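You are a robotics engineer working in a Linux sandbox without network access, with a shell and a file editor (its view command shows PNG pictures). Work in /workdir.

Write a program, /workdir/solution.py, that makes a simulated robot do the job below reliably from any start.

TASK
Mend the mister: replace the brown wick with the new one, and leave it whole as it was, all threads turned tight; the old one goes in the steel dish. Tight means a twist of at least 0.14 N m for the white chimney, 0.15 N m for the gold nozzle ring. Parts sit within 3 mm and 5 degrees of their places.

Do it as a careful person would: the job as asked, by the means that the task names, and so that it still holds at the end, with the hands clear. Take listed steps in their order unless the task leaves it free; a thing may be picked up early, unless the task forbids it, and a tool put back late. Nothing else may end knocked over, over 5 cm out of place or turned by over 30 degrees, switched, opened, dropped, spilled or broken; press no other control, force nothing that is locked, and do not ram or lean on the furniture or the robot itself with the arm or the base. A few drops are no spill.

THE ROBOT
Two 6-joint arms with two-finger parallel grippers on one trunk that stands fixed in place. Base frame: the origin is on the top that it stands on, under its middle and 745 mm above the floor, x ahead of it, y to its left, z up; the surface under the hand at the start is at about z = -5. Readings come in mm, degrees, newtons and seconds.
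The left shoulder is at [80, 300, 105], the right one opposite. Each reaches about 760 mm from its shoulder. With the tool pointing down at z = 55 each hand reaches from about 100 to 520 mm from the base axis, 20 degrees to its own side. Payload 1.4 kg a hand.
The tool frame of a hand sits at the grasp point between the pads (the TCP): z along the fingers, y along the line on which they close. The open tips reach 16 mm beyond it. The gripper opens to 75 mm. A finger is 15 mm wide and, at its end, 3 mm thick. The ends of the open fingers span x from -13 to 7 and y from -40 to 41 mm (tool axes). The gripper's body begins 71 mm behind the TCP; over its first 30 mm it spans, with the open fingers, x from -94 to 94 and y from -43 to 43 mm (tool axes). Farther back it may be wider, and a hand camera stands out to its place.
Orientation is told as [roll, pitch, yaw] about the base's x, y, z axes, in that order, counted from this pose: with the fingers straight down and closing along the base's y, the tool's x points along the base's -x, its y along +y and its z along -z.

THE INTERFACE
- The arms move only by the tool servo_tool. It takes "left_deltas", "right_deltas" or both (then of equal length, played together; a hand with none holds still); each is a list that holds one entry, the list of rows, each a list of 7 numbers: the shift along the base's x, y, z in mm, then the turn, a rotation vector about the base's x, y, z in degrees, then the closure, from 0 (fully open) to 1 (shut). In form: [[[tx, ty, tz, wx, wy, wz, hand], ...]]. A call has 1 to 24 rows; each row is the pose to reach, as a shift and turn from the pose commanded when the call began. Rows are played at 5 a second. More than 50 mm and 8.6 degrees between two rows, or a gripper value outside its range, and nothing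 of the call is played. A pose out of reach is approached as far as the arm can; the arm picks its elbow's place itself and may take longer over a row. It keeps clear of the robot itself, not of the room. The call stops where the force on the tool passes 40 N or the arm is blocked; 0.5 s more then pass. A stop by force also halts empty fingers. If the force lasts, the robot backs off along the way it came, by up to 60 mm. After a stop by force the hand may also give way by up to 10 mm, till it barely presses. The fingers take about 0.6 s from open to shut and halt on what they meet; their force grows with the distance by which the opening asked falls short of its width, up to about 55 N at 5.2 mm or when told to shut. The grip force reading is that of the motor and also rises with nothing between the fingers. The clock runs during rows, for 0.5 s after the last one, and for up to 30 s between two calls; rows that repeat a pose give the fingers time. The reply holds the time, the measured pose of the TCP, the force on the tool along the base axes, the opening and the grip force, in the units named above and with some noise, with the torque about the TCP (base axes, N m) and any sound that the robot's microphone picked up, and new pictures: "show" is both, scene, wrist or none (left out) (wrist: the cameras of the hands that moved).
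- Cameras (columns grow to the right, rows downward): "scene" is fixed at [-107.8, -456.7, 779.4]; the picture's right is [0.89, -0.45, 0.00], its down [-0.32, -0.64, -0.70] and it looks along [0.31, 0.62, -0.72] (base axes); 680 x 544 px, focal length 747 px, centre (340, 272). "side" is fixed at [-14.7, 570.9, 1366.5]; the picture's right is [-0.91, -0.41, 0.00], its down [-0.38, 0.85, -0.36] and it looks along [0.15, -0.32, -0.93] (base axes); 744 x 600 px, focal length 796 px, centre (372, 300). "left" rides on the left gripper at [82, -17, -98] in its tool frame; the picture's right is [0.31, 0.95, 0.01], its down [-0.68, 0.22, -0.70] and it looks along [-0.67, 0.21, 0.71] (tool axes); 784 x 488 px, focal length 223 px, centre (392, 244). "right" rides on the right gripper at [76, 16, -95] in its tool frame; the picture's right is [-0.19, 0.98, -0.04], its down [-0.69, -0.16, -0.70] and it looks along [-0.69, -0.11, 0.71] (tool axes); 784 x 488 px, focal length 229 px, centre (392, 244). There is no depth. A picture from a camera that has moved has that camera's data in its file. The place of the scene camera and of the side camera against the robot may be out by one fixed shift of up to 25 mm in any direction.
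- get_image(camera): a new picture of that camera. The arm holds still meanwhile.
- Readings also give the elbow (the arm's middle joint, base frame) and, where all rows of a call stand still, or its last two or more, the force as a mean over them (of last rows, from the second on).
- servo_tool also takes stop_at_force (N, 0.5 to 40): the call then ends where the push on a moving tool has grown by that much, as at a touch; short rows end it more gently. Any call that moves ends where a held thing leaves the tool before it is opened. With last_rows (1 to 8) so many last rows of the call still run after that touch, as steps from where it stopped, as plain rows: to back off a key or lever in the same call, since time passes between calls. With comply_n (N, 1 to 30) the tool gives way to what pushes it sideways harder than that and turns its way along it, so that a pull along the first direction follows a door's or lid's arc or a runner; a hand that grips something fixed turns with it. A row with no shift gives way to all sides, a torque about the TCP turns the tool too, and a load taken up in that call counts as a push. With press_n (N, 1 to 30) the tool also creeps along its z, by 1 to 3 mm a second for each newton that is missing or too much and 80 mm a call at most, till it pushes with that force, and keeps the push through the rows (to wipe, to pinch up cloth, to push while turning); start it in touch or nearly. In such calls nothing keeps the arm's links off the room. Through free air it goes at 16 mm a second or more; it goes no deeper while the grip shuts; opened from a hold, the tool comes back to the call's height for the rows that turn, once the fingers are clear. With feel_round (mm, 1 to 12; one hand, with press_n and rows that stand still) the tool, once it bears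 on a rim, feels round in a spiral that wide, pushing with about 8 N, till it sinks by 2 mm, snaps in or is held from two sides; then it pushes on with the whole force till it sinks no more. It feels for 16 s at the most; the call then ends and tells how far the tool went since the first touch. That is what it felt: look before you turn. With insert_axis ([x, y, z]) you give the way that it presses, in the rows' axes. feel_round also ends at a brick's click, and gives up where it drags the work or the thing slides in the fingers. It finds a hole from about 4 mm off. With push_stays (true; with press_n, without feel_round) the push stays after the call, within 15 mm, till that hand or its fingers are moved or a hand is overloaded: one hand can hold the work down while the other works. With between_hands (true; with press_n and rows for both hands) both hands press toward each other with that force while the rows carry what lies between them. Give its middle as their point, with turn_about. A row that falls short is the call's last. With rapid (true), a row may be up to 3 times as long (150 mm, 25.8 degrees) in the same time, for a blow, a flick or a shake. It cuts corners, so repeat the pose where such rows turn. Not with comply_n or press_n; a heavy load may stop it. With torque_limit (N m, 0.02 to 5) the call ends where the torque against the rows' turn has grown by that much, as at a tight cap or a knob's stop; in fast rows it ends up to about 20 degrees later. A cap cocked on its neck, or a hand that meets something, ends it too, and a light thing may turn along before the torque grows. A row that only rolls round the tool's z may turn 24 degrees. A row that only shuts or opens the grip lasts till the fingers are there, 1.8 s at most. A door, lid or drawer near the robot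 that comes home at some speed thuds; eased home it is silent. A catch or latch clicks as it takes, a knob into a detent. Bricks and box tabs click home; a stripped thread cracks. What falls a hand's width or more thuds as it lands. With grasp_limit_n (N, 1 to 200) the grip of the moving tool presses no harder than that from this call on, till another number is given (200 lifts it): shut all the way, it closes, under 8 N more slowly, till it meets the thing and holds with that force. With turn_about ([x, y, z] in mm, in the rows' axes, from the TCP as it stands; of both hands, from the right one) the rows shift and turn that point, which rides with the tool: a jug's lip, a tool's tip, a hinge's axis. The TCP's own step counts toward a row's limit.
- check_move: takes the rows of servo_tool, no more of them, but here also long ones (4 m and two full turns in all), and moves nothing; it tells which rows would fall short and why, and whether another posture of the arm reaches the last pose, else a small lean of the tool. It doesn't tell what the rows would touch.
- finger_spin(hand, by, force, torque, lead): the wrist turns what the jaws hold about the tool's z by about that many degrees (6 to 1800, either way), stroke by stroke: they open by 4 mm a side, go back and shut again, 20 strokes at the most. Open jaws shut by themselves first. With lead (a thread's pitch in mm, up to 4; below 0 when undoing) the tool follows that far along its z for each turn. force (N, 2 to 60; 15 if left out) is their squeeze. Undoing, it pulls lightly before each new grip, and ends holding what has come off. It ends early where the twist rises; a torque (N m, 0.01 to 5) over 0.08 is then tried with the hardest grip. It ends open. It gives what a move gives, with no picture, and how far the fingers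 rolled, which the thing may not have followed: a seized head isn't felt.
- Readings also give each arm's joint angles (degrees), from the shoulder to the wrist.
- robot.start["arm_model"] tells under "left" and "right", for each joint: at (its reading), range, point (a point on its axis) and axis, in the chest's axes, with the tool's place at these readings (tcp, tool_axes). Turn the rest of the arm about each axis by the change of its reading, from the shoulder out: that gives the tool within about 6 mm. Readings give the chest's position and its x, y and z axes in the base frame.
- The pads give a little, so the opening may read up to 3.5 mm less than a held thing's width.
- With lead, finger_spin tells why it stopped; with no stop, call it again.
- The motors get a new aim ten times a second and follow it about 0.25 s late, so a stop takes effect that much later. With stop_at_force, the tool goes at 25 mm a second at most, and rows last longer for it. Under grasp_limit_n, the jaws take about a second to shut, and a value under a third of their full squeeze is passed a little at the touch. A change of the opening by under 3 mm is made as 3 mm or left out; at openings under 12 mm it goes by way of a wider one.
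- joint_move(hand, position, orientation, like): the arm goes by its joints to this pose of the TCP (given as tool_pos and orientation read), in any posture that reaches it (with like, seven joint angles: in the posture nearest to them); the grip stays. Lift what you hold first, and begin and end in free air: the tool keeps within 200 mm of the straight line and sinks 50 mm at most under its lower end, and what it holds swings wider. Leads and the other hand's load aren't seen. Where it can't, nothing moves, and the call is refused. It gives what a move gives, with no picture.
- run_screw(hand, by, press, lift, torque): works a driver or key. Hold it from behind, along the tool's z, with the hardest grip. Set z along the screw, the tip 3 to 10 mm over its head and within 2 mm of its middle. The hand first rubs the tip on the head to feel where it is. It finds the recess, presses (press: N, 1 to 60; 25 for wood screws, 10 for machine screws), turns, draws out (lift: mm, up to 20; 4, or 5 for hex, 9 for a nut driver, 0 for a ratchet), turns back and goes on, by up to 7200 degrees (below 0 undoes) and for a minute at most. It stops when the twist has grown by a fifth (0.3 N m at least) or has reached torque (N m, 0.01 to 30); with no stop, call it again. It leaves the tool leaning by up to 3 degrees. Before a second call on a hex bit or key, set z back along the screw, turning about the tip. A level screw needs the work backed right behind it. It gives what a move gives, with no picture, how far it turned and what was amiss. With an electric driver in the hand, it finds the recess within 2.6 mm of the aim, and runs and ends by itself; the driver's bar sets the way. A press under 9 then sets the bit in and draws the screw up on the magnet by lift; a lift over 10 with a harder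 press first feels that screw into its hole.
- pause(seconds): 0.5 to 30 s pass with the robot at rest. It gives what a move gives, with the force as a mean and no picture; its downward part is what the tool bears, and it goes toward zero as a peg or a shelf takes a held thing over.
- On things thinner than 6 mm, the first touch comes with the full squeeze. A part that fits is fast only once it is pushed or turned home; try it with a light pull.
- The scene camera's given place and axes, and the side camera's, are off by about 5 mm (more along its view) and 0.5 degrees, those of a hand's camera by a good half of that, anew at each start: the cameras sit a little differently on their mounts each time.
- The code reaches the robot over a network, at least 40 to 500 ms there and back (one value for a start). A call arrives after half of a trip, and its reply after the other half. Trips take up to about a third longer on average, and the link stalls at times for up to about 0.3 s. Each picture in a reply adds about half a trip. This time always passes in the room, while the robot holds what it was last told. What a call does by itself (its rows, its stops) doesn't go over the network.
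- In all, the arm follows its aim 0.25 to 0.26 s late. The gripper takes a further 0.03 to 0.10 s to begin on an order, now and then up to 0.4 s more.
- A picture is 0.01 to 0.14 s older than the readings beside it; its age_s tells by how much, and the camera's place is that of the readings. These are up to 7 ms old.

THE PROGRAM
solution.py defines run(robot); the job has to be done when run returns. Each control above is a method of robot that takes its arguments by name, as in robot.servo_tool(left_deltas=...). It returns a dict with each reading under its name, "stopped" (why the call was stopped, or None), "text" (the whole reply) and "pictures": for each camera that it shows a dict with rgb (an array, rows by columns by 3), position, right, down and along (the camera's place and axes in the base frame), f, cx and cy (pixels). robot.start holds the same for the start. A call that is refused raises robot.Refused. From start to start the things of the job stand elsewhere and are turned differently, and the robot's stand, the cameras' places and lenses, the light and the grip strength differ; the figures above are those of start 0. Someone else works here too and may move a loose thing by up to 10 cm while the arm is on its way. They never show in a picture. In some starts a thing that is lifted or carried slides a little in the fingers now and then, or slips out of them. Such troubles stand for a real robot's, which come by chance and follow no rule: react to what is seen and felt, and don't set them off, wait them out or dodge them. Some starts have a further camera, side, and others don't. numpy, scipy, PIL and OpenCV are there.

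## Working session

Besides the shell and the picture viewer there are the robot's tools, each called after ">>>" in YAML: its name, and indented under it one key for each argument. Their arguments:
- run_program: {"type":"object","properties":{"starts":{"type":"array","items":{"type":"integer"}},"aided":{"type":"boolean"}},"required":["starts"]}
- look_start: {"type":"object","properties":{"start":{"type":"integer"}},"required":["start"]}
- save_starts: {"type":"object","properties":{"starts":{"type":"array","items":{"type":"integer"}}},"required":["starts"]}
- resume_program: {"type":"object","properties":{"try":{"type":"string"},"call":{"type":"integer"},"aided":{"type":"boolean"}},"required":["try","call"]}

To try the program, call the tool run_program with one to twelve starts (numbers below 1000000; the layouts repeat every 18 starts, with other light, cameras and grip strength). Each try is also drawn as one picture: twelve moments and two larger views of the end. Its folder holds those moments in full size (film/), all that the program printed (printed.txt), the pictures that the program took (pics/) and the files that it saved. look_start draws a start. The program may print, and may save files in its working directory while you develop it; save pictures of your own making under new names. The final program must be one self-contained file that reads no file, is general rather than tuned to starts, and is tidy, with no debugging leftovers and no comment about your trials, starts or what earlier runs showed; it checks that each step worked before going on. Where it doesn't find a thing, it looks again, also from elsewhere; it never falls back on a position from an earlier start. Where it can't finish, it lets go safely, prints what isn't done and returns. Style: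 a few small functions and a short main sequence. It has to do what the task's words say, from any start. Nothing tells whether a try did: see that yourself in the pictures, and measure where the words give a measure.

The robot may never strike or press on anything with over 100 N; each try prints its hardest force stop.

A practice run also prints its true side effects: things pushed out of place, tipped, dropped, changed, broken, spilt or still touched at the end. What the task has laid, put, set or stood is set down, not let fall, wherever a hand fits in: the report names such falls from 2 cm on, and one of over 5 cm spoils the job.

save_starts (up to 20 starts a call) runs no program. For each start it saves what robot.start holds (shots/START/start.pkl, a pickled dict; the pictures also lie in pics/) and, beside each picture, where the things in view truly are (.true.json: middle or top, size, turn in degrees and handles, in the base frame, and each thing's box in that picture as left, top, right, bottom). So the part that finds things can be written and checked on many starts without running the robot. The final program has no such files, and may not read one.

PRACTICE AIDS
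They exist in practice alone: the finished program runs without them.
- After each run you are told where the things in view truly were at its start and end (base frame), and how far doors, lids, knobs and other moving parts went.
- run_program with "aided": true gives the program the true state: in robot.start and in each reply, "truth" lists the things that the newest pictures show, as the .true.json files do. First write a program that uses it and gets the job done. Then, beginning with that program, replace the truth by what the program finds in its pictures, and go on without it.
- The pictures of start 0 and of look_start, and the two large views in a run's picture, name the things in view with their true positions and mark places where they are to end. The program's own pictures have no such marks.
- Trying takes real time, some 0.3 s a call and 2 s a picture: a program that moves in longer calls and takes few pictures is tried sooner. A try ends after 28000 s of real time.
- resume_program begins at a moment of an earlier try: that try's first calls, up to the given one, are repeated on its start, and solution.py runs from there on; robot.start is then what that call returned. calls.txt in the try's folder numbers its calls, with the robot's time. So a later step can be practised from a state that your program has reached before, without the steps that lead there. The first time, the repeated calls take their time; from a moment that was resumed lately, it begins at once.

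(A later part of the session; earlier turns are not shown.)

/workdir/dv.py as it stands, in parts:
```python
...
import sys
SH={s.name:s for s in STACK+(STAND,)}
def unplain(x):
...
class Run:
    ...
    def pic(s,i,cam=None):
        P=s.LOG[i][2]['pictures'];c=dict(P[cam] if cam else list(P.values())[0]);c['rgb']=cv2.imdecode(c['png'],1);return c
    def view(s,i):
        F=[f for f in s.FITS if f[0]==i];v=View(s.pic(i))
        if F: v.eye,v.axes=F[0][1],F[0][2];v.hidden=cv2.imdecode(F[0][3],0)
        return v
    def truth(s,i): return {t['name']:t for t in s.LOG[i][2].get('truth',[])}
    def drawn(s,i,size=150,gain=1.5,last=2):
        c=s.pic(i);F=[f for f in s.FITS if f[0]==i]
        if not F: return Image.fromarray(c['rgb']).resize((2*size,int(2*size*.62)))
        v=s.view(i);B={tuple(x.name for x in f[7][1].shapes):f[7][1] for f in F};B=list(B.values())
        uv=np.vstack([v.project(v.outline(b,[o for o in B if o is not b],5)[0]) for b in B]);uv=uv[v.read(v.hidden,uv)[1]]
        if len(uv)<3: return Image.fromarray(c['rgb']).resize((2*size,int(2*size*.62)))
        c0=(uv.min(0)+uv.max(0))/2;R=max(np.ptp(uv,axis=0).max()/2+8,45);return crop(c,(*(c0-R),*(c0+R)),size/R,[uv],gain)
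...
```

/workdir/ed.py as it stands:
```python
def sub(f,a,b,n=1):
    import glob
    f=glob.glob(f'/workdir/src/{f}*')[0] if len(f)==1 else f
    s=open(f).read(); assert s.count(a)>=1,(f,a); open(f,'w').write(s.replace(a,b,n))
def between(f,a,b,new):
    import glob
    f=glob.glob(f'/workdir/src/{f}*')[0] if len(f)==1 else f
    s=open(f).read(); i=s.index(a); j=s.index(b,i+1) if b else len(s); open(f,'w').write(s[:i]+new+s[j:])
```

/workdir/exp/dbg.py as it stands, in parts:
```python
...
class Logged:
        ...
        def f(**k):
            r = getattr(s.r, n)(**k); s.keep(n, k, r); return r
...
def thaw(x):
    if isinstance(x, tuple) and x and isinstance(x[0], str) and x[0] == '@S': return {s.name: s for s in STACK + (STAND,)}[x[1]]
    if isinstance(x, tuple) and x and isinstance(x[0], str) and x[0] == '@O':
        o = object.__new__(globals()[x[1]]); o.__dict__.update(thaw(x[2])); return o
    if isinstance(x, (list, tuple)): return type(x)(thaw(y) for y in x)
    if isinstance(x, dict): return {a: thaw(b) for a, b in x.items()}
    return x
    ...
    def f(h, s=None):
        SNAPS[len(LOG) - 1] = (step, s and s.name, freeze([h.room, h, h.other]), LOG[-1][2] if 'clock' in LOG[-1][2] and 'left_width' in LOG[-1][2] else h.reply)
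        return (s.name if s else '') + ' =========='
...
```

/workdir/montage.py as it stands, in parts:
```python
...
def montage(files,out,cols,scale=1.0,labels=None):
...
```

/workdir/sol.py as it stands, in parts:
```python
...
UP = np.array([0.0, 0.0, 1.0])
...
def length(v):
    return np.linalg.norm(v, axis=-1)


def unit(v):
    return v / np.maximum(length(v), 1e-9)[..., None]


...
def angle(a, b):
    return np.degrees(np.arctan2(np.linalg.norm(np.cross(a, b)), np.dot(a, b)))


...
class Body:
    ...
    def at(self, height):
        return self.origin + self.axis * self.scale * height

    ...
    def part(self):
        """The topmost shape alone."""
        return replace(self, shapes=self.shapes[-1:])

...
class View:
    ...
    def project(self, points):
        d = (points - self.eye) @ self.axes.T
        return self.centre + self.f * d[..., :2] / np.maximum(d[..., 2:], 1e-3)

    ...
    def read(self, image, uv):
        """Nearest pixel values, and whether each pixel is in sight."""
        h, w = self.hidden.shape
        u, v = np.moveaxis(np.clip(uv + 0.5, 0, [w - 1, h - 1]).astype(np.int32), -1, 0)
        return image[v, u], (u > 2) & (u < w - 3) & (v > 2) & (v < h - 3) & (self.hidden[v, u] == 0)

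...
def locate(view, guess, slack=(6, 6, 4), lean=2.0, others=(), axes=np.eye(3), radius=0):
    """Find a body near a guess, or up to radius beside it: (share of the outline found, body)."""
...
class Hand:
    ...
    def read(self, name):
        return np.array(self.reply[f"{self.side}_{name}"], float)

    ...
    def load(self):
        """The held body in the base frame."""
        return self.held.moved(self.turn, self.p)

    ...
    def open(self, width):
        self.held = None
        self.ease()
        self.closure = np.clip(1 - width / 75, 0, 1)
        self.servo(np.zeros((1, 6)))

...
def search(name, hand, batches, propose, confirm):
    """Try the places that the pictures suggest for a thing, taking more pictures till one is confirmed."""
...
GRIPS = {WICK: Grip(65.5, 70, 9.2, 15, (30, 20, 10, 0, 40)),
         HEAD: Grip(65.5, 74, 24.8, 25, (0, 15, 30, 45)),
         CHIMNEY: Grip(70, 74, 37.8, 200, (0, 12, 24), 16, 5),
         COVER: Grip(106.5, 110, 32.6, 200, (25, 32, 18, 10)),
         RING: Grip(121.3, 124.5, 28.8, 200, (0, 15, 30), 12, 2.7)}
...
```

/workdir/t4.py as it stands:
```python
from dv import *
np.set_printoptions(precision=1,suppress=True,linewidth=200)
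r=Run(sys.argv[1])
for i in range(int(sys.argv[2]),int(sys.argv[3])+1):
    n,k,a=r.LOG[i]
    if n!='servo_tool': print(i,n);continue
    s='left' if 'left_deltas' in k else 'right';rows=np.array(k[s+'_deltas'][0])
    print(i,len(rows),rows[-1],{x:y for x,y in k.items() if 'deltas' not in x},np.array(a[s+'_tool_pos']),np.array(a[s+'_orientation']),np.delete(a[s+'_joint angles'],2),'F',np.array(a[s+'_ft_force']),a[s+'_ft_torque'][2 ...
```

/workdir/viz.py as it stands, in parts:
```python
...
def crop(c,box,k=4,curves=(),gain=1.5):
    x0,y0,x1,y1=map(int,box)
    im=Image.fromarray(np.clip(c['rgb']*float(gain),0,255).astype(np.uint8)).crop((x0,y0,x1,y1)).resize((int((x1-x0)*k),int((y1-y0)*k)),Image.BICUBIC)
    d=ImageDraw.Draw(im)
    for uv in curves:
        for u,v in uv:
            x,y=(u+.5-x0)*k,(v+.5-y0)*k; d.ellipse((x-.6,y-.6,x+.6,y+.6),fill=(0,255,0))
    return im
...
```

```bash
cd /workdir && grep -n "put_back" runs/019_start26/dbg.txt | head -2; awk '/put_back new wick/{f=1} f' runs/019_start26/dbg.txt | cut -c1-230 | head -70
```

```text
108: 329   592 put_back new wick ==========
146:    put_back(hand, shape)
 329   592 put_back new wick ==========
 331   600 call_in right
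 335   610    fit_offsets 1 0.77 off [-0.3  2.6  1.9  0.3  2.1 -0.2] at [102.7 100.7  13. ] s 1.027 misfit 0.1 T[106.  92.  28.] t0 y-109.0 s 1.057
 337   616    fit_offsets 2 0.82 off [-0.5  0.2  4.   1.1  2.   1. ] at [98.4 88.6 20.2] s 1.026 misfit 1.4 T[106.  92.  28.] t0 y-109.0 s 1.057
 340   627    fit_offsets 3 0.82 off [-0.6 -0.4  4.6  1.   1.9  0.2] at [96.2 87.2 20.7] s 1.031 misfit 2.9 T[106.  92.  28.] t0 y-109.0 s 1.057
 342   630    fit_offsets 4 0.80 off [-0.6 -0.8  4.4  1.6  1.9  0.3] at [95.7 85.2 24. ] s 1.032 misfit 2.6 T[106.  92.  28.] t0 y-109.0 s 1.057
 344   635    fit_offsets 5 0.78 off [-0.7  0.2  2.8  2.3  1.6  0.1] at [95.3 88.6 24.6] s 1.034 misfit 2.8 T[106.  92.  28.] t0 y-109.0 s 1.057
 347   643    fit_offsets 6 0.75 off [-0.6 -0.1  2.4  2.9  1.6 -0.3] at [95.5 86.7 27.2] s 1.036 misfit 2.5 T[106.  92.  28.] t0 y-109.0 s 1.057
 350   651    fit_thing stand r0 0.97 moved 3.9 at [-39.4 -87.8  29.6] T[-39. -88.  39.] t0 y15.0
 354   656    reach_for q [126. -26. 135.  45. 108.  32.] tilt 30 gap 19
 355   656    fit_thing stand r0 0.90 moved 2.1 at [-40.6 -88.5  28.2] T[-39. -88.  39.] t0 y15.0
 359   662    clasp False F[ 0.8  0.4 -1.2] Tz0.03 w0.0 miss [-1.4 -0.4 -1.3]
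 364   667    fit_thing stand r0 0.41 moved None at [-40.6 -88.5  28.2] T[-25. -66.  32.] t45 y14.0
 364   667 find_again stand
 364   667 meet_stand [-40.6 -88.5 -17.2]
 366   671    fit_thing stand r30 0.63 moved 12.6 at [ -44.7 -128.5   29.7] T[-25. -66.  32.] t45 y14.0
 369   679    fit_thing stand r30 0.35 moved None at [ -46.5 -109.5   29.2] T[-25. -66.  32.] t45 y14.0
 371   683    fit_thing stand r30 0.55 moved 48.0 at [ -64.2 -155.2   28.8] T[-25. -66.  32.] t45 y14.0
 374   691    fit_thing stand r30 0.66 moved 24.6 at [ -24.2 -100.    29.6] T[-24. -66.  32.] t45 y14.0
 376   696    fit_thing stand r30 0.48 moved None at [ -31.5 -112.5   29.2] T[-24. -66.  32.] t45 y14.0
 379   706    fit_thing stand r30 0.42 moved None at [ -34.5 -112.5   29.2] T[-24. -66.  32.] t45 y15.0
 383   714    fit_loose at [  25.5 -205.5  -13.1] r45 1.00 [  65.7 -188.5   -8.5] ax[ 1. -0. -0.] col 0.0 | T[-24. -66.  32.] t45 y15.0
 386   724    fit_loose at [  65.7 -188.5  -13.1] r10 0.80 [  56.5 -185.3   -5.7] ax[ 1. -0.  0.] col 0.8 | T[-24. -66.  32.] t46 y15.0
 388   728    fit_loose at [  56.5 -185.3  -13.1] r10 0.79 [  45.2 -186.4   -7.1] ax[ 1. -0.  0.] col 0.6 | T[-24. -66.  32.] t46 y15.0
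 391   740    fit_loose at [  45.2 -186.4  -13.1] r10 0.07 [  60.  -163.4   -8.3] ax[0.9 0.5 0. ] col 0.0 | T[-23. -67.  32.] t46 y16.0
 394   752    fit_loose at [-82.5  85.5 -13.1] r45 0.63 [-22.7  56.3  -8.3] ax[1.  0.3 0. ] col 0.2 | T[-23. -67.  32.] t46 y16.0
 396   756    fit_loose at [-22.7  56.3 -13.1] r10 0.37 [-7.1 64.9 -9. ] ax[-0.9  0.4  0. ] col 0.4 | T[-23. -67.  32.] t46 y17.0
 399   766    fit_loose at [-22.7  56.3 -13.1] r10 0.43 [-2.9 66.7 -9.6] ax[ 0.9  0.5 -0. ] col 0.3 | T[-22. -67.  31.] t46 y17.0
 401   771    fit_loose at [-22.7  56.3 -13.1] r10 0.66 [17.2 62.8 -9.2] ax[-0.9  0.5  0. ] col 0.4 | T[-22. -67.  31.] t46 y18.0
 405   780    fit_loose at [ -16.5 -268.5  -13.1] r45 0.37 [ -44.9 -324.4   -7. ] ax[-1.   0.3 -0. ] col 0.2 | T[-21. -67.  31.] t47 y19.0
 407   783    fit_loose at [ 76.5   1.5 -13.1] r45 0.84 [76.8 50.8 -9.4] ax[-0.8  0.5  0. ] col 0.4 | T[-21. -67.  31.] t47 y20.0
 409   789    fit_loose at [ 76.8  50.8 -13.1] r10 0.55 [90.  49.1 -8.1] ax[-0.9  0.3  0. ] col 0.1 | T[-20. -68.  31.] t48 y22.0
 411   795    fit_loose at [ 76.8  50.8 -13.1] r10 0.53 [78.3 36.6 -8.4] ax[ 0.5  0.9 -0. ] col 0.4 | T[ -9. -58.   6.] t99 y-59.0
 413   798    fit_loose at [ 76.8  50.8 -13.1] r10 0.43 [74.2 36.4 -8.2] ax[ 0.5  0.9 -0. ] col 0.2 | T[ -9. -58.   6.] t99 y-59.0
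 417   807    fit_loose at [-40.6 -88.5  -5.6] r45 0.97 [-14.7 -56.3  -0.6] ax[ 0.9  0.4 -0. ] col 0.5 | T[ -9. -58.   6.] t99 y-59.0
 419   814    fit_loose at [-14.7 -56.3  -5.6] r10 0.65 [-30.6 -62.7  -0.1] ax[1. 0. 0.] col 0.7 | T[ -9. -58.   6.] t99 y-59.0
 421   818    fit_loose at [-30.6 -62.7  -5.6] r10 0.62 [-30.3 -59.8  -1.2] ax[1.  0.3 0. ] col 0.3 | T[ -9. -58.   6.] t99 y-59.0
 421   818 EXC in run
    put_back(hand, shape)
    ~~~~~~~~^^^^^^^^^^^^^
  File "solution.py", line 1784, in w
    r = f(*a, **k)
  File "solution.py", line 1713, in put_back
    take(worker, name, True)
    ~~~~^^^^^^^^^^^^^^^^^^^^
  File "solution.py", line 1363, in take
    if clasp(hand, name, reach_for(hand, name, for_mister)):
                         ~~~~~~~~~^^^^^^^^^^^^^^^^^^^^^^^^
  File "solution.py", line 1784, in w
    r = f(*a, **k)
  File "solution.py", line 1309, in reach_for
    ways = grasps(hand, name, for_mister) or grasps(hand, name, False)
           ~~~~~~^^^^^^^^^^^^^^^^^^^^^^^^
  File "solution.py", line 1287, in grasps
    rise = max(headroom(thing), thing.scale * (shape.top - GRIPS[shape].tips) + 14)
                                                           ~~~~~^^^^^^^
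KeyError: Shape(name='stand', profile=((85, 3), (85, 11.3), (45, 11.3), (45, 34)), rims=(), tint=(0, 0))
```

```bash
cd /workdir && awk '/put_back new wick/{f=1} /put_back chimney/{f=0} f' runs/019_start28/dbg.txt | cut -c1-230 | head -40; ls runs/019_start28
```

```text
 278   533 put_back new wick ==========
 282   542    fit_thing stand r0 0.95 moved 1.9 at [ 129.  -104.7   50. ] T[ 116. -103.   45.] t0 y119.0
 285   546    reach_for q [ 79.  11. 102.  37.  84. -10.] tilt 30 gap 62
 286   546    fit_thing stand r0 0.94 moved 1.6 at [ 128.2 -103.3   49.9] T[ 116. -103.   45.] t0 y119.0
 292   554    clasp True F[ 0.6 -3.2  0.6] Tz0.01 w9.4 miss [ 0.5 -0.1  0.7]
 293   556    pull_off True 
 295   559    fit_held new wick [0.95, 0.99] tool [10.8  0.2 36.2] ax [-27.7  -0.3] world [183.6 150.1 121.4] T[172. 150. 118.] t2 y-171.0
 295   559    fit_thing mister r0 0.80 moved 0.7 at [181.2 154.5  33.6] T[167. 156.  32.] t0 y-57.0
 298   562    fit_held new wick [0.91, 0.91] tool [10.7  0.2 36.5] ax [-27.4  -0.2] world [180.6 154.5 113. ] T[169. 154. 110.] t1 y-171.0
 298   562    fit_thing mister r0 0.81 moved 1.0 at [180.3 154.   33.6] T[167. 156.  32.] t0 y-57.0
 317   585    lower 56.9(2.2)+0 55.5(1.4)-0 53.4(0.8)+2 52.1(0.9)+1 50.3(1.0)+1 47.7(0.5)+0 43.5(0.8)+2 35.4(1.4)+2 24.1(1.5)+1 13.3(1.4)+1 4.1(0.7)+1 1.8(1.3)+4 1.1(1.6)+10 1.8(1.7)+0
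 321   591    sits new wick True [0.76, 0.89] off [ 0.5 -0.7  0.5] lean 0.8
 321   591 put_back mist head ==========
 325   604    fit_thing mist head r0 0.95 moved 0.9 at [193.9 479.4  12.5] T[187. 475.  11.] t0 y23.0
 327   606    reach_for q [-56.   3. 125.  52.  90.  14.] tilt 0 gap 44
 328   606    fit_thing mist head r0 0.92 moved 0.4 at [193.7 479.3  12.2] T[187. 475.  11.] t0 y23.0
 335   615    clasp True F[-1.4 -1.9  0.9] Tz-0.02 w27.3 miss [1.3 1.2 0.3]
 336   616    pull_off True 
 339   624    fit_held mist head [0.99, 0.88] tool [1.1 0.1 7.7] ax [ 0.8 -0.5] world [177.8 156.2 117.6] T[166. 156. 116.] t1 y-77.0
 339   624    fit_thing mister r0 0.88 moved 2.7 at [178.2 155.1  32.2] T[167. 156.  32.] t0 y-57.0
 345   630    fit_held mist head [1.0, 1.0] tool [1.  0.1 7.8] ax [ 1.  -0.5] world [178.6 155.4 106.8] T[166. 155. 105.] t0 y-77.0
 345   630    fit_thing mister r0 0.87 moved 1.3 at [179.4 154.6  32.4] T[167. 156.  32.] t0 y-57.0
 359   645    lower 20.0(0.8)+1 17.4(0.4)+1 15.0(1.4)+1 12.6(0.6)+1 10.5(0.9)+0 7.5(0.9)+1 4.1(0.8)+1 0.9(0.7)+1 0.3(0.9)+10 0.7(1.1)+5 0.9(1.7)+1
 363   650    sits mist head True [0.8, 0.95] off [-2.   0.2  1.5] lean 0.5
calls.txt
dbg.txt
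film
film.png
log.pkl
pics
printed.txt
snaps.pkl
solution.py
```

```bash
cd /workdir && python3 t4.py 019_start26 351 362 && python3 dv.py 019_start26 350 355 364 366 f
```

```text
Traceback (most recent call last):
  File "/workdir/t4.py", line 3, in <module>
    r=Run(sys.argv[1])
  File "/workdir/dv.py", line 14, in __init__
    s.dir=run if '/' in run else glob.glob(f'/workdir/runs/{run}*')[0];s.LOG,F=pickle.load(open(s.dir+'/log.pkl','rb'));s.FITS=unplain(F)
                                                                                                                               ~~~~~~~^^^
  File "/workdir/dv.py", line 8, in unplain
    if isinstance(x,(list,tuple)): return [unplain(y) for y in x]
                                           ~~~~~~~^^^
  File "/workdir/dv.py", line 8, in unplain
    if isinstance(x,(list,tuple)): return [unplain(y) for y in x]
                                           ~~~~~~~^^^
  File "/workdir/dv.py", line 7, in unplain
    if isinstance(x,(list,tuple)) and len(x)==5 and isinstance(x[0],str) and x[0]=='B': return Body(tuple(SH[n] for n in x[1]),*x[2:])
                                                                                                    ~~~~~^^^^^^^^^^^^^^^^^^^^^
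  File "/workdir/dv.py", line 7, in <genexpr>
    if isinstance(x,(list,tuple)) and len(x)==5 and isinstance(x[0],str) and x[0]=='B': return Body(tuple(SH[n] for n in x[1]),*x[2:])
                                                                                                          ~~^^^
KeyError: 'new wick'
```

View /workdir/m1.png

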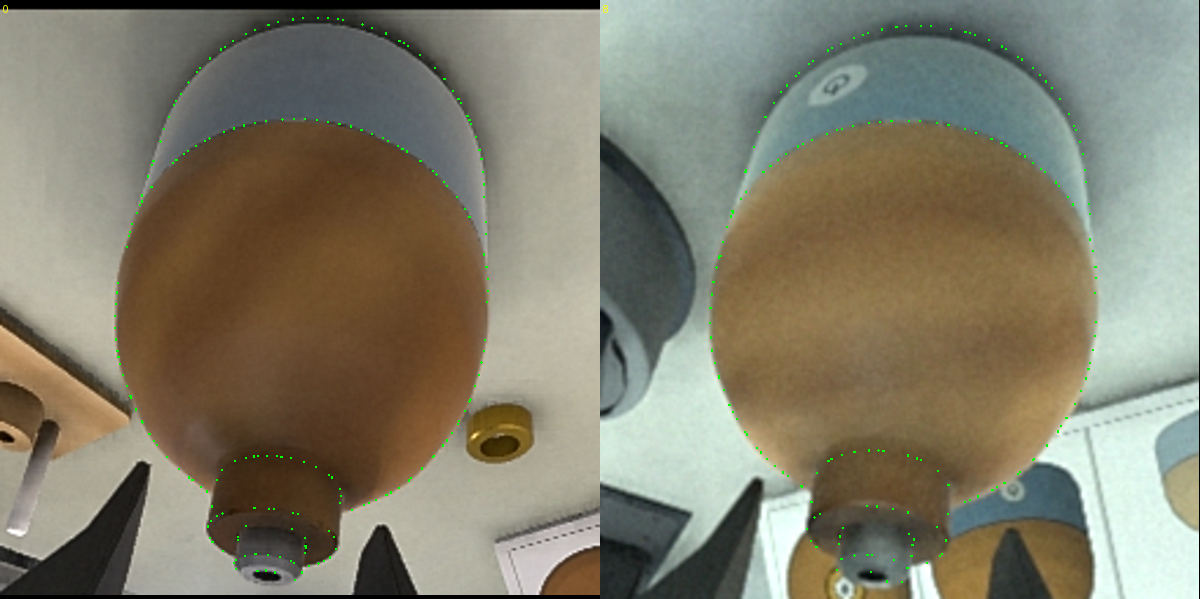

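```bash
cd /workdir && sed -i 's/STACK+(STAND,)/STACK+(STAND,WICK)/' dv.py && sed -i 's/STACK + (STAND,)/STACK + (STAND, WICK)/' exp/dbg.py && python3 t4.py 019_start26 351 362 && python3 dv.py 019_start26 350 355 364 366 f
```

```text
351 2 [-4.   7.6 -0.   0.8 -0.6 -0.6  0.5] {} [-67.6 -89.3 133.5] [  5.1 -33.2  88.5] [126.2 -25.9 125.7  50.  105.3  32. ] F [ 1.3 -0.2 -0.4] 0.05 35.1 
352 2 [-0.8 -0.4  2.6  0.5  0.4  0.2  0.5] {} [-69.  -89.9 136. ] [  5.4 -34.   88.2] [126.8 -26.4 125.7  49.9 105.9  32.6] F [ 0.4  0.6 -0.8] 0.03 35.1 
353 4 [ -0.4   1.9 -35.   -0.5  -0.2   0.4   0.5] {} [-68.1 -87.1 102.8] [  5.2 -33.9  87.8] [126.3 -25.9 132.8  42.3 105.9  32.5] F [-0.3 -0.1  0.3] -0.03 35.1 
354 2 [-1.3 -1.9 -1.5 -0.2 -0.2  0.5  0.5] {} [-69.7 -88.  101.5] [  5.  -33.7  88.4] [126.7 -25.6 132.9  42.2 105.9  32.4] F [0.3 1.4 0.3] 0.0 35.1 
355 get_image
356 2 [-2.5 -0.5 -5.7 -0.5  0.8 -0.7  0.5] {} [-70.7 -88.3  95.4] [  5.2 -33.2  88.3] [126.7 -25.1 133.9  41.1 105.5  32.6] F [-0.6  0.1  1.1] -0.01 35.1 
357 2 [-0.2 -0.9  0.8  0.2  0.2  0.1  0.5] {} [-70.8 -88.5  96.8] [  6.  -33.6  87.6] [126.6 -25.9 134.3  40.8 105.4  32.9] F [-1.1  1.6  1. ] -0.02 35.1 
358 2 [ 0.4 -1.2 -0.4  0.   0.   0.1  0.5] {} [-70.6 -89.5  95.6] [  6.1 -33.7  87.6] [126.7 -26.2 134.7  40.6 105.4  33. ] F [-0.8  0.5  1. ] 0.0 35.1 
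359 2 [0. 0. 0. 0. 0. 0. 1.] {'grasp_limit_n': 15} [-71.2 -89.8  94.4] [  5.8 -33.4  87.9] [126.8 -25.8 134.6  40.7 105.4  32.9] F [ 0.8  0.4 -1.2] 0.03 0.0 
360 1 [0.  0.  0.  0.  0.  0.  0.7] {} [-71.7 -89.9  95.1] [  5.9 -33.5  88. ] [126.9 -25.9 134.6  40.7 105.4  32.9] F [ 0.1  0.3 -0.9] 0.04 24.1 
361 6 [ 1.8 -2.4 44.5 -0.2 -0.2  0.   0.7] {} [-71.6 -90.5 139.4] [  6.5 -34.1  87.8] [126.9 -26.8 125.2  50.  105.3  32.8] F [ 1.1  1.2 -1.5] 0.05 24.1 
362 1 [0.  0.  0.  0.  0.  0.  0.5] {} [-71.7 -90.6 140.2] [  6.4 -34.   88. ] [127.  -26.6 124.9  50.4 105.3  32.8] F [-0.1 -1.6 -0.2] -0.02 35.1 
```

View /workdir/m1.png

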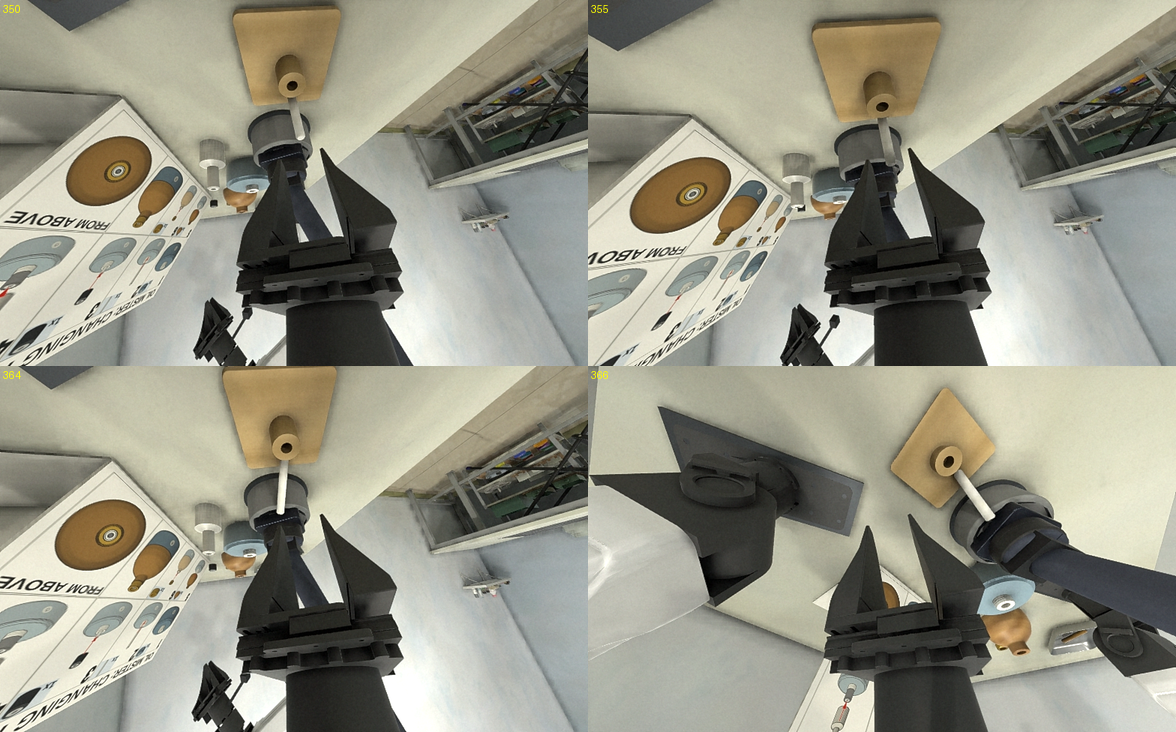

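```bash
cd /workdir && cat > t9.py <<'E'
from dv import *
import glob
np.set_printoptions(precision=1,suppress=True,linewidth=200)
for d in sorted(glob.glob('runs/019*')+glob.glob('runs/018*')):
    r=Run(d);L=[l for l in open(d+'/dbg.txt') if 'fit_thing stand r0' in l][:2]
    for l in L:
        i=int(l.split()[0]);f=[f for f in r.FITS if f[0]==i][0];v=r.view(i);g=f[4];b0=f[7][1]
        ts=[t for x in r.LOG for t in x[2].get('truth',[]) if t['name']=='mister tank'][0]['size'][0]/105
        out=[]
        for sl,ln in (((5,5,6),1),((10,10,10),1),((10,10,10),3)):
            s,b=locate(v,g,sl,ln);ray=unit(b0.part.middle-v.eye)
            out.append('%.2f %+5.1f (%.1f)'%(s,(b.at(70)-b0.at(70))@ray,angle(b.axis,UP)))
        print(d[5:],i,'s %.3f/%.3f'%(g.scale,ts),'%.2f'%f[7][0],'d %.0f'%length(b0.at(70)-v.eye),' | '.join(out))
E
python3 t9.py
```

```text
018_start14 326 s 1.044/1.048 0.90 d 157 0.90  -0.9 (0.1) | 0.90  -0.9 (0.1) | 0.88  -0.9 (0.3)
018_start14 330 s 1.044/1.048 1.00 d 141 1.00  -0.1 (0.2) | 1.00  -0.1 (0.2) | 1.00  -0.1 (0.5)
018_start2 326 s 1.035/1.048 0.66 d 156 0.66  -1.0 (0.7) | 0.68  -3.8 (0.7) | 0.67  -3.3 (1.0)
018_start2 328 s 1.035/1.048 0.98 d 137 0.98  -0.2 (0.6) | 0.98  -0.4 (0.6) | 0.98  -0.3 (0.7)
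019_start19 282 s 1.143/1.152 0.83 d 172 0.82  -5.2 (0.1) | 0.83  -7.0 (0.1) | 0.84  -7.5 (0.5)
019_start19 286 s 1.143/1.152 0.93 d 143 0.96  -3.1 (0.7) | 0.96  -4.4 (0.8) | 0.96  -4.5 (1.5)
019_start20 284 s 1.045/1.048 0.78 d 159 0.79  -1.1 (0.2) | 0.79  -1.5 (0.2) | 0.79  -1.6 (0.3)
019_start20 287 s 1.045/1.048 1.00 d 144 1.00  +0.3 (0.3) | 1.00  +0.5 (0.3) | 1.00  +0.6 (0.9)
019_start23 282 s 1.031/1.038 0.87 d 162 0.88  -2.2 (0.2) | 0.89  -3.5 (0.2) | 0.89  -3.5 (0.2)
019_start23 286 s 1.031/1.038 0.94 d 142 0.94  -0.5 (0.1) | 0.94  -1.2 (0.1) | 0.93  -1.3 (0.3)
019_start25 292 s 1.056/1.057 0.65 d 151 0.66  -2.2 (0.4) | 0.68  -3.1 (0.3) | 0.58  +4.2 (0.5)
019_start25 297 s 1.056/1.057 0.91 d 128 0.93  -0.2 (0.2) | 0.92  -0.7 (0.2) | 0.90  -0.9 (1.1)
019_start26 350 s 1.027/1.057 0.97 d 164 0.97  -0.7 (0.1) | 0.97  +0.0 (0.1) | 0.97  +0.2 (0.3)
019_start26 355 s 1.027/1.057 0.90 d 140 0.93  +1.1 (0.2) | 0.93  +1.3 (0.2) | 0.93  +1.0 (0.4)
019_start27 264 s 1.137/1.143 0.60 d 163 0.93 -10.5 (0.1) | 0.92 -12.7 (0.2) | 0.92 -13.0 (0.6)
019_start27 268 s 1.137/1.143 0.90 d 138 0.93  -8.2 (0.5) | 0.94 -10.0 (0.5) | 0.94 -10.4 (1.3)
019_start28 282 s 1.122/1.124 0.95 d 159 0.95  -1.3 (0.6) | 0.95  -2.0 (0.6) | 0.95  -1.9 (0.9)
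019_start28 286 s 1.122/1.124 0.94 d 142 0.96  +0.1 (0.6) | 0.95  -0.2 (0.6) | 0.99  +0.0 (1.1)
019_start29 349 s 1.053/1.057 0.99 d 158 0.99  -0.2 (0.1) | 0.99  -0.5 (0.2) | 0.99  -0.0 (0.5)
019_start29 352 s 1.053/1.057 1.00 d 140 1.00  +0.2 (0.2) | 1.00  +0.0 (0.3) | 1.00  +0.3 (0.8)
```

```bash
cd /workdir && cat > t9.py <<'E'
from dv import *
import glob,re
np.set_printoptions(precision=2,suppress=True,linewidth=200)
for d in sorted(glob.glob('runs/019*')+glob.glob('runs/018*')+glob.glob('runs/016*')):
    LOG=pickle.load(open(d+'/log.pkl','rb'))[0];T={}
    for x in LOG:
        for t in x[2].get('truth',[]): T[t['name']]=t
    ts=T['mister tank']['size'][0]/105
    L=open(d+'/dbg.txt').read().split('\n');es=[re.search(r' s (\S+)',l).group(1) for l in L if 'fit_offsets 6' in l][:1]
    W={};cur=None
    for l in L:
        m=re.search(r'take_off (.*) ====',l)
        if m: cur=m.group(1)
        if 'clasp True' in l and cur not in W:
            r=LOG[int(l.split()[0])];s='left' if 'left_deltas' in r[1] else 'right';W[cur]=(r[2][s+'_width'],r[2][s+'_finger_force'])
    G={s.name:g.width for s,g in GRIPS.items()}
    print(d[5:],'%.3f'%ts,es,' '.join('%s %+.2f F%.0f'%(k[-4:],w-G[k]*ts,f) for k,(w,f) in W.items()),T['wooden cover']['size'],T['gold nozzle ring']['size'],T['white chimney']['size'],T.get('new wick',{}).get('size'))
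E
python3 t9.py
```

```text
016_start0 1.000 ['0.998'] ring -0.50 F55 over +0.30 F55 [105.0, 105.0, 73.0] [30.0, 29.0, 13.0] [38.0, 38.0, 78.0] [9.0, 9.0, 66.0]
016_start11 1.057 ['1.051'] ring -0.05 F55 over -0.66 F55 mney -1.56 F55 head -0.52 F21 [111.0, 111.0, 77.0] [32.0, 30.0, 14.0] [40.0, 40.0, 82.0] [10.0, 10.0, 69.0]
016_start17 1.105 ['1.102'] ring -0.02 F52 over -0.92 F51 mney -1.46 F51 head -0.40 F25 [116.0, 116.0, 81.0] [33.0, 32.0, 15.0] [41.0, 41.0, 86.0] [10.0, 10.0, 73.0]
016_start3 1.133 ['1.124'] ring -1.04 F52 over +0.45 F52 mney -1.74 F52 head -0.21 F23 [119.0, 119.0, 83.0] [34.0, 32.0, 15.0] [43.0, 43.0, 88.0] [11.0, 11.0, 75.0]
016_start4 1.086 ['1.092'] ring -1.07 F58 over +0.21 F58 mney -1.94 F58 head -0.33 F22 [114.0, 114.0, 79.0] [33.0, 31.0, 14.0] [41.0, 41.0, 84.0] [10.0, 10.0, 71.0]
016_start8 1.057 ['1.040'] ring -1.15 F57 over -0.06 F57 mney -1.76 F57 head -0.62 F21 [111.0, 111.0, 77.0] [32.0, 30.0, 14.0] [40.0, 40.0, 81.0] [10.0, 10.0, 69.0]
018_start12 1.038 ['1.021'] ring -1.30 F55 over -0.14 F55 [109.0, 109.0, 75.0] [31.0, 30.0, 14.0] [39.0, 39.0, 80.0] [10.0, 10.0, 68.0]
018_start14 1.048 ['1.044'] ring +0.03 F58 over -1.05 F58 mney -1.80 F58 head -0.38 F22 [110.0, 110.0, 77.0] [31.0, 30.0, 14.0] [39.0, 39.0, 81.0] [10.0, 10.0, 69.0]
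018_start2 1.048 ['1.035'] ring -0.27 F52 over -0.25 F52 mney -1.90 F52 head -0.48 F25 [110.0, 110.0, 76.0] [31.0, 30.0, 14.0] [39.0, 39.0, 81.0] [10.0, 10.0, 69.0]
018_start5 1.038 ['1.040'] ring -0.90 F50 over -0.04 F50 [109.0, 109.0, 76.0] [31.0, 30.0, 14.0] [39.0, 39.0, 81.0] [10.0, 10.0, 68.0]
018_start6 1.076 ['1.064'] ring -0.79 F58 over +0.22 F58 mney -1.48 F58 head -0.79 F22 [113.0, 113.0, 79.0] [32.0, 31.0, 14.0] [40.0, 40.0, 83.0] [10.0, 10.0, 71.0]
018_start8 1.057 ['1.019'] ring -1.35 F57 over -1.16 F57 mney -1.86 F58 head -0.62 F22 [111.0, 111.0, 77.0] [32.0, 30.0, 14.0] [40.0, 40.0, 81.0] [10.0, 10.0, 69.0]
019_start19 1.152 ['1.143'] ring +0.11 F51 over -0.37 F51 mney -1.56 F51 head -0.98 F25 [121.0, 121.0, 84.0] [34.0, 33.0, 15.0] [43.0, 43.0, 89.0] [11.0, 11.0, 75.0]
019_start20 1.048 ['1.045'] ring -0.17 F52 over -0.65 F52 mney -1.80 F52 head -0.78 F26 [110.0, 110.0, 76.0] [31.0, 30.0, 14.0] [39.0, 39.0, 81.0] [10.0, 10.0, 69.0]
019_start23 1.038 ['1.031'] ring -1.00 F50 over +0.36 F50 mney -1.44 F50 head -0.14 F22 [109.0, 109.0, 76.0] [31.0, 30.0, 14.0] [39.0, 39.0, 81.0] [10.0, 10.0, 68.0]
019_start25 1.057 ['1.056'] ring -0.35 F50 over +0.24 F50 mney -1.56 F50 head -0.22 F24 [111.0, 111.0, 78.0] [32.0, 30.0, 14.0] [40.0, 40.0, 82.0] [10.0, 10.0, 70.0]
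019_start26 1.057 ['1.027'] ring -1.15 F57 over +0.04 F57 mney -1.66 F57 head -0.42 F21 [111.0, 111.0, 77.0] [32.0, 30.0, 14.0] [40.0, 40.0, 81.0] [10.0, 10.0, 69.0]
019_start27 1.143 ['1.137'] ring +0.09 F57 over -0.46 F57 mney -1.30 F57 head -0.14 F22 [120.0, 120.0, 84.0] [34.0, 33.0, 15.0] [43.0, 43.0, 89.0] [11.0, 11.0, 75.0]
019_start28 1.124 ['1.122'] ring -0.17 F57 over +0.16 F56 mney -1.58 F56 head -0.57 F21 [118.0, 118.0, 82.0] [34.0, 32.0, 15.0] [42.0, 42.0, 87.0] [11.0, 11.0, 74.0]
019_start29 1.057 ['1.053'] ring -0.25 F55 over -1.06 F55 mney -1.56 F55 head -0.62 F21 [111.0, 111.0, 77.0] [32.0, 30.0, 14.0] [40.0, 40.0, 82.0] [10.0, 10.0, 69.0]
```

```bash
cd /workdir && head -12 runs/019_start26/dbg.txt | cut -c1-200; cat > t9.py <<'E'
from dv import *
import glob,re
np.set_printoptions(precision=1,suppress=True,linewidth=200)
for d in ['019_start26','018_start8','019_start25']:
    r=Run(d)
    for l in [l for l in open(r.dir+'/dbg.txt') if 'fit_offsets' in l][:6]:
        i=int(l.split()[0]);f=[f for f in r.FITS if f[0]==i][-1];a=r.LOG[i-1];s='left' if 'left_deltas' in a[1] else 'right'
        print(d,i,np.delete(a[2][s+'_joint angles'],2),'eye',f[1]-f[7][1].middle,'%.2f'%f[7][0])
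E
python3 t9.py
```

```text
   2     6    find_leaflet 0.82 [328. -16.  -5.] 243 T[314.   3. 129.] t0 y-117.0
   2     6 meet_mister [128.   56.7  -1.1]
   4    15    fit_offsets 1 0.86 off [-0.1  0.5 -0.5 -0.5  0.8 -0.3] at [119.8  75.9  26.9] s 1.064 misfit 0.0 T[112.  81.  28.] t0 y-130.0 s 1.057
   7    24    fit_offsets 2 0.73 off [-0.2  0.3  0.1 -0.4  1.3  3.3] at [117.   79.8  29. ] s 1.046 misfit 0.5 T[112.  81.  28.] t0 y-130.0 s 1.057
   9    30    fit_offsets 3 0.82 off [-0.2  0.2 -0.2 -0.2  1.1  3.2] at [116.4  79.2  30. ] s 1.050 misfit 0.6 T[112.  81.  28.] t0 y-130.0 s 1.057
  12    39    fit_offsets 4 0.73 off [-0.2  0.2 -0.  -0.2  1.2  3.1] at [116.2  79.8  29.7] s 1.048 misfit 0.8 T[112.  81.  28.] t0 y-130.0 s 1.057
  14    44    fit_offsets 5 0.62 off [-0.6 -2.7  6.7 -5.8  0.   2.2] at [114.1  75.7  17.8] s 1.025 misfit 2.5 T[112.  81.  28.] t0 y-130.0 s 1.057
  17    56    fit_offsets 6 0.69 off [-0.7 -2.6  6.4 -5.5 -0.1  2.2] at [114.   76.1  18. ] s 1.027 misfit 3.7 T[112.  81.  28.] t0 y-130.0 s 1.057
  19    61    find_leaflet 0.95 [316.   -4.  -13.1] -117 T[314.   3. 129.] t0 y-117.0
  19    61 meet_stand [  -4.5 -154.5   -3.1]
  21    65    fit_thing stand r30 0.53 moved None at [ -40.5 -130.5   29.2] T[-39. -88.  39.] t0 y15.0
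  23    71    fit_thing stand r30 0.58 moved 52.3 at [   9.5 -119.5   29.5] T[-39. -88.  39.] t0 y15.0
019_start26 4 [ 77.9 -15.3  91.3  86.   95.6 -16.8] eye [ -7.1 131.8 243.4] 0.86
019_start26 7 [ 40.3 -12.5 106.3  86.3  89.2 115.1] eye [ 96.6 -49.4 201. ] 0.73
019_start26 9 [81.  20.1 69.5 86.  97.1 77.7] eye [-112.1 -159.8  186.2] 0.82
019_start26 12 [  90.8   -1.9   90.1   85.8   82.7 -110.5] eye [ 60.2 -72.9 217.9] 0.73
019_start26 14 [ 170.9  -80.4  137.1   87.6  128.7 -116. ] eye [-41.2  90.3 239.1] 0.62
019_start26 17 [46.5 -0.1 93.5 85.9 40.3 -9.3] eye [  1.8  88.2 222.1] 0.69
018_start8 4 [ 74.8 -22.2  95.9  86.   80.2 -32.2] eye [ 10.6 160.7 232.5] 0.90
018_start8 6 [68.4  5.  86.1 79.3 91.6 75.3] eye [ -67.1 -109.7  209. ] 0.83
018_start8 8 [ 38.4 -17.1 110.7  77.2  92.6 116.1] eye [108.2 -40.5 200.5] 0.76
018_start8 11 [  89.9    1.5   88.5   86.8   82.  -111.7] eye [ 65.4 -85.3 208.4] 0.75
018_start8 13 [ 166.8  -73.9  135.8   88.4  123.5 -114.5] eye [-53.   81.7 238.5] 0.63
018_start8 16 [ 44.1   0.2  92.   86.5  41.7 -11.2] eye [ 12.5  88.3 217.3] 0.74
019_start25 4 [-11.7 -13.4  89.5  85.7 109.5 -11. ] eye [-200.3   34.3  235. ] 0.83
019_start25 6 [ 10.9   2.7  78.5  86.6 120.8  92.9] eye [  23.1 -154.6  199.5] 0.90
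019_start25 8 [-43.4 -25.3 126.5  74.5  57.4 116.5] eye [-34.1  26.5 199.8] 0.84
019_start25 11 [  -6.6  -13.6  100.5   80.1   75.  -114.4] eye [-22.2  91.3 206.1] 0.83
019_start25 13 [  40.4   -4.5  108.3   62.1  114.9 -115.9] eye [  43.4 -137.8  223.6] 0.76
019_start25 16 [-12.7   5.3  87.3  86.9  44.  -15.9] eye [-108.8  -32.1  202.3] 0.84
```

```bash
cd /workdir && grep -n "SLIP\|sits\|FORCED" runs/018_start12/dbg.txt runs/018_start5/dbg.txt | cut -c1-170; grep "fit_loose" runs/018_start12/dbg.txt | cut -c1-190 | head; grep "fit_loose" runs/018_start5/dbg.txt | cut -c1-190 | head -6
```

```text
runs/018_start12/dbg.txt:44: 126   282 find_dropped SLIP cover at [155.5  80.  101.8]
runs/018_start12/dbg.txt:46: 130   287    sits cover True [0.83, 0.78] off [ 0.  -0.4 -0.9] lean 1.0
runs/018_start12/dbg.txt:52: 140   303 find_dropped SLIP cover at [152.4  86.  151.6]
runs/018_start12/dbg.txt:54: 144   308    sits cover True [0.88, 0.8] off [ 0.6  0.9 -0.4] lean 1.3
runs/018_start12/dbg.txt:60: 155   329 FORCED cover 2 11
runs/018_start12/dbg.txt:61: 155   329 find_dropped SLIP cover at [202.6 136.6 186.4]
runs/018_start12/dbg.txt:63: 159   334    sits cover False [0.54, 0.28] off [ 2.1 -1.6  4.3] lean 4.2
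runs/018_start12/dbg.txt:66: 161   341    sits cover False [0.69, 0.33] off [ 0.4 -0.4 -0.3] lean 0.8
runs/018_start5/dbg.txt:37: 106   272 FORCED nozzle ring 18 29
runs/018_start5/dbg.txt:38: 106   272 find_dropped SLIP nozzle ring at [182.2  81.7 151.6]
runs/018_start5/dbg.txt:49: 131   339 FORCED cover 3 12
runs/018_start5/dbg.txt:50: 131   339 find_dropped SLIP cover at [323.7 154.  219.4]
runs/018_start5/dbg.txt:52: 135   345    sits cover False [0.71, 0.41] off [ -4.4  -1.4 -14.6] lean 0.6
runs/018_start5/dbg.txt:55: 137   352    sits cover False [0.96, 0.41] off [  2.9   2.3 -13.2] lean 2.0
 165   347    fit_loose at [133.5 202.5   1.1] r45 0.15 [132.9 165.6  38.4] ax[ 0. -0.  1.] col 0.2 | T[165.  99. 106.] t34 y-158.0
 167   351    fit_loose at [139.5 358.5   1.1] r45 0.06 [ 93.6 358.7  36.7] ax[0. 0. 1.] col 0.0 | T[165.  99. 106.] t34 y-158.0
 172   363    fit_loose at [ 40.5 118.5   1.1] r45 0.02 [  3.1 168.5  38.9] ax[-0. -0.  1.] col 0.0 | T[165.  99. 106.] t34 y-158.0
 174   368    fit_loose at [-55.5 238.5   1.1] r45 0.00  | T[165.  99. 106.] t34 y-158.0
 178   374    fit_loose at [220.5 106.5   1.1] r45 0.33 [191.1  56.5  39.5] ax[-0. -0.  1.] col 0.5 | T[165.  99. 106.] t34 y-158.0
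 180   377    fit_loose at [79.5 10.5  1.1] r45 0.80 [12.9 -2.8 39.3] ax[-0.  0.  1.] col 0.0 | T[165.  99. 106.] t34 y-158.0
 182   381    fit_loose at [12.9 -2.8  1.1] r10 0.99 [13.6 -2.6 39.4] ax[-0. -0.  1.] col 0.0 | T[165.  99. 106.] t34 y-158.0
 112   283    fit_loose at [  73.5 -109.5   -2. ] r45 0.36 [ 45.2 -36.2  18.4] ax[ 0.8 -0.5 -0.1] col 0.0 | T[375.   8.   7.] t180 y161.0
 115   295    fit_loose at [376.5  25.5  -2. ] r45 0.80 [382.6   9.9  12.8] ax[ 1.  -0.2 -0.1] col 0.3 | T[375.   8.   7.] t180 y161.0
 117   304    fit_loose at [382.6   9.9  -2. ] r10 0.99 [383.1   7.1   5.7] ax[-0.  0.  1.] col 0.5 | T[375.   8.   7.] t180 y161.0
 119   310    fit_loose at [383.1   7.1  -2. ] r10 0.79 [382.2   6.8   4.4] ax[0. 0. 1.] col 0.4 | T[375.   8.   7.] t180 y161.0
 141   359    fit_loose at [307.5 175.5  -2. ] r45 0.28 [329.3 139.8  39.6] ax[-0. -0.  1.] col 0.5 | T[318. 142.  58.] t26 y150.0
 143   363    fit_loose at [367.5 142.5  -2. ] r45 0.31 [326.1 147.1  40.2] ax[-0.  -0.1  1. ] col 0.4 | T[318. 142.  58.] t26 y150.0
```

```bash
cd /workdir && cat > t9.py <<'E'
from dv import *
ims=[]
def z(run,i,name,R=45):
    r=Run(run);c=r.pic(i);v=r.view(i);t=r.truth(i)[name];uv=v.project(np.array(t['centre'],float));ims.append(crop(c,(*(uv-R),*(uv+R)),150/R,[],1.5));print(run,i,t)
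z('018_start5',117,'gold nozzle ring',32);z('018_start8',118,'gold nozzle ring',32);z('018_start2',260,'black mist head',32);z('018_start2',262,'black mist head',32)
r=Run('019_start25');L=open(r.dir+'/dbg.txt').read().split('\n')
for k,n in (('fit_thing nozzle ring','gold nozzle ring'),('fit_thing mist head','black mist head')):
    z('019_start25',int([l for l in L if k in l][0].split()[0]),n,40)
z('018_start12',161,'wooden cover',130);z('018_start5',137,'wooden cover',130)
montage(ims,'m1.png',4,1)
E
python3 t9.py | cut -c1-200
```

```text
018_start5 117 {'name': 'gold nozzle ring', 'centre': [375.0, 8.0, 7.0], 'size': [31.0, 30.0, 14.0], 'yaw': 161.0, 'tilt': 180, 'foot_top_z': [0.0, 14.0]}Traceback (most recent call last):
  File "/workdir/t9.py", line 5, in <module>
    z('018_start5',117,'gold nozzle ring',32);z('018_start8',118,'gold nozzle ring',32);z('018_start2',260,'black mist head',32);z('018_start2',262,'black mist head',32)
                                              ~^^^^^^^^^^^^^^^^^^^^^^^^^^^^^^^^^^^^^^^^
  File "/workdir/t9.py", line 4, in z
    r=Run(run);c=r.pic(i);v=r.view(i);t=r.truth(i)[name];uv=v.project(np.array(t['centre'],float));ims.append(crop(c,(*(uv-R),*(uv+R)),150/R,[],1.5));print(run,i,t)
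                                        ~~~~~~~~~~^^^^^^
KeyError: 'gold nozzle ring'
```

View /workdir/m1.png

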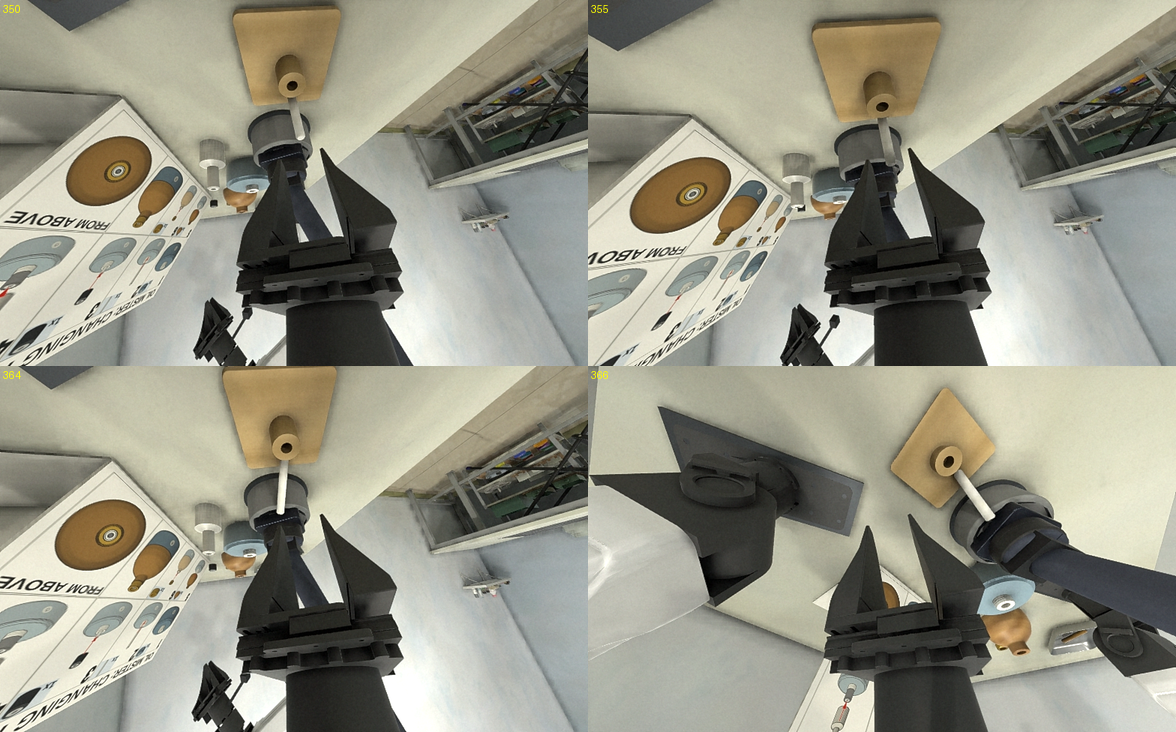

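```bash
cd /workdir && python3 - <<'E'
from ed import *
sub('dv.py',"    def drawn(","    def last(s,i,name): return next(t for j in range(i,-1,-1) for t in s.LOG[j][2].get('truth',[]) if t['name']==name)\n    def drawn(")
sub('t9.py',"r.truth(i)[name]","r.last(i,name)")
E
rm m1.png; python3 t9.py | cut -c1-200
```

```text
018_start5 117 {'name': 'gold nozzle ring', 'centre': [375.0, 8.0, 7.0], 'size': [31.0, 30.0, 14.0], 'yaw': 161.0, 'tilt': 180, 'foot_top_z': [0.0, 14.0]}
018_start8 118 {'name': 'gold nozzle ring', 'centre': [295.0, 296.0, 4.0], 'size': [32.0, 30.0, 14.0], 'yaw': 90.0, 'tilt': 180, 'foot_top_z': [-3.0, 11.0]}
018_start2 260 {'name': 'black mist head', 'centre': [459.0, -40.0, 9.0], 'size': [26.0, 26.0, 24.0], 'yaw': -177.0, 'tilt': 88, 'foot_top_z': [-4.0, 23.0]}
018_start2 262 {'name': 'black mist head', 'centre': [459.0, -40.0, 9.0], 'size': [26.0, 26.0, 24.0], 'yaw': -177.0, 'tilt': 88, 'foot_top_z': [-4.0, 23.0]}
019_start25 532 {'name': 'gold nozzle ring', 'centre': [472.0, 246.0, 6.0], 'size': [32.0, 30.0, 14.0], 'yaw': 82.0, 'tilt': 0, 'foot_top_z': [-1.0, 13.0]}
019_start25 333 {'name': 'black mist head', 'centre': [473.0, 349.0, 11.0], 'size': [27.0, 27.0, 24.0], 'yaw': -164.0, 'tilt': 0, 'foot_top_z': [-1.0, 23.0]}
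018_start12 161 {'name': 'wooden cover', 'centre': [165.0, 99.0, 106.0], 'size': [109.0, 109.0, 75.0], 'yaw': -158.0, 'tilt': 34, 'foot_top_z': [44.0, 168.0]}
018_start5 137 {'name': 'wooden cover', 'centre': [318.0, 142.0, 58.0], 'size': [109.0, 109.0, 76.0], 'yaw': 150.0, 'tilt': 26, 'foot_top_z': [0.0, 116.0]}
```

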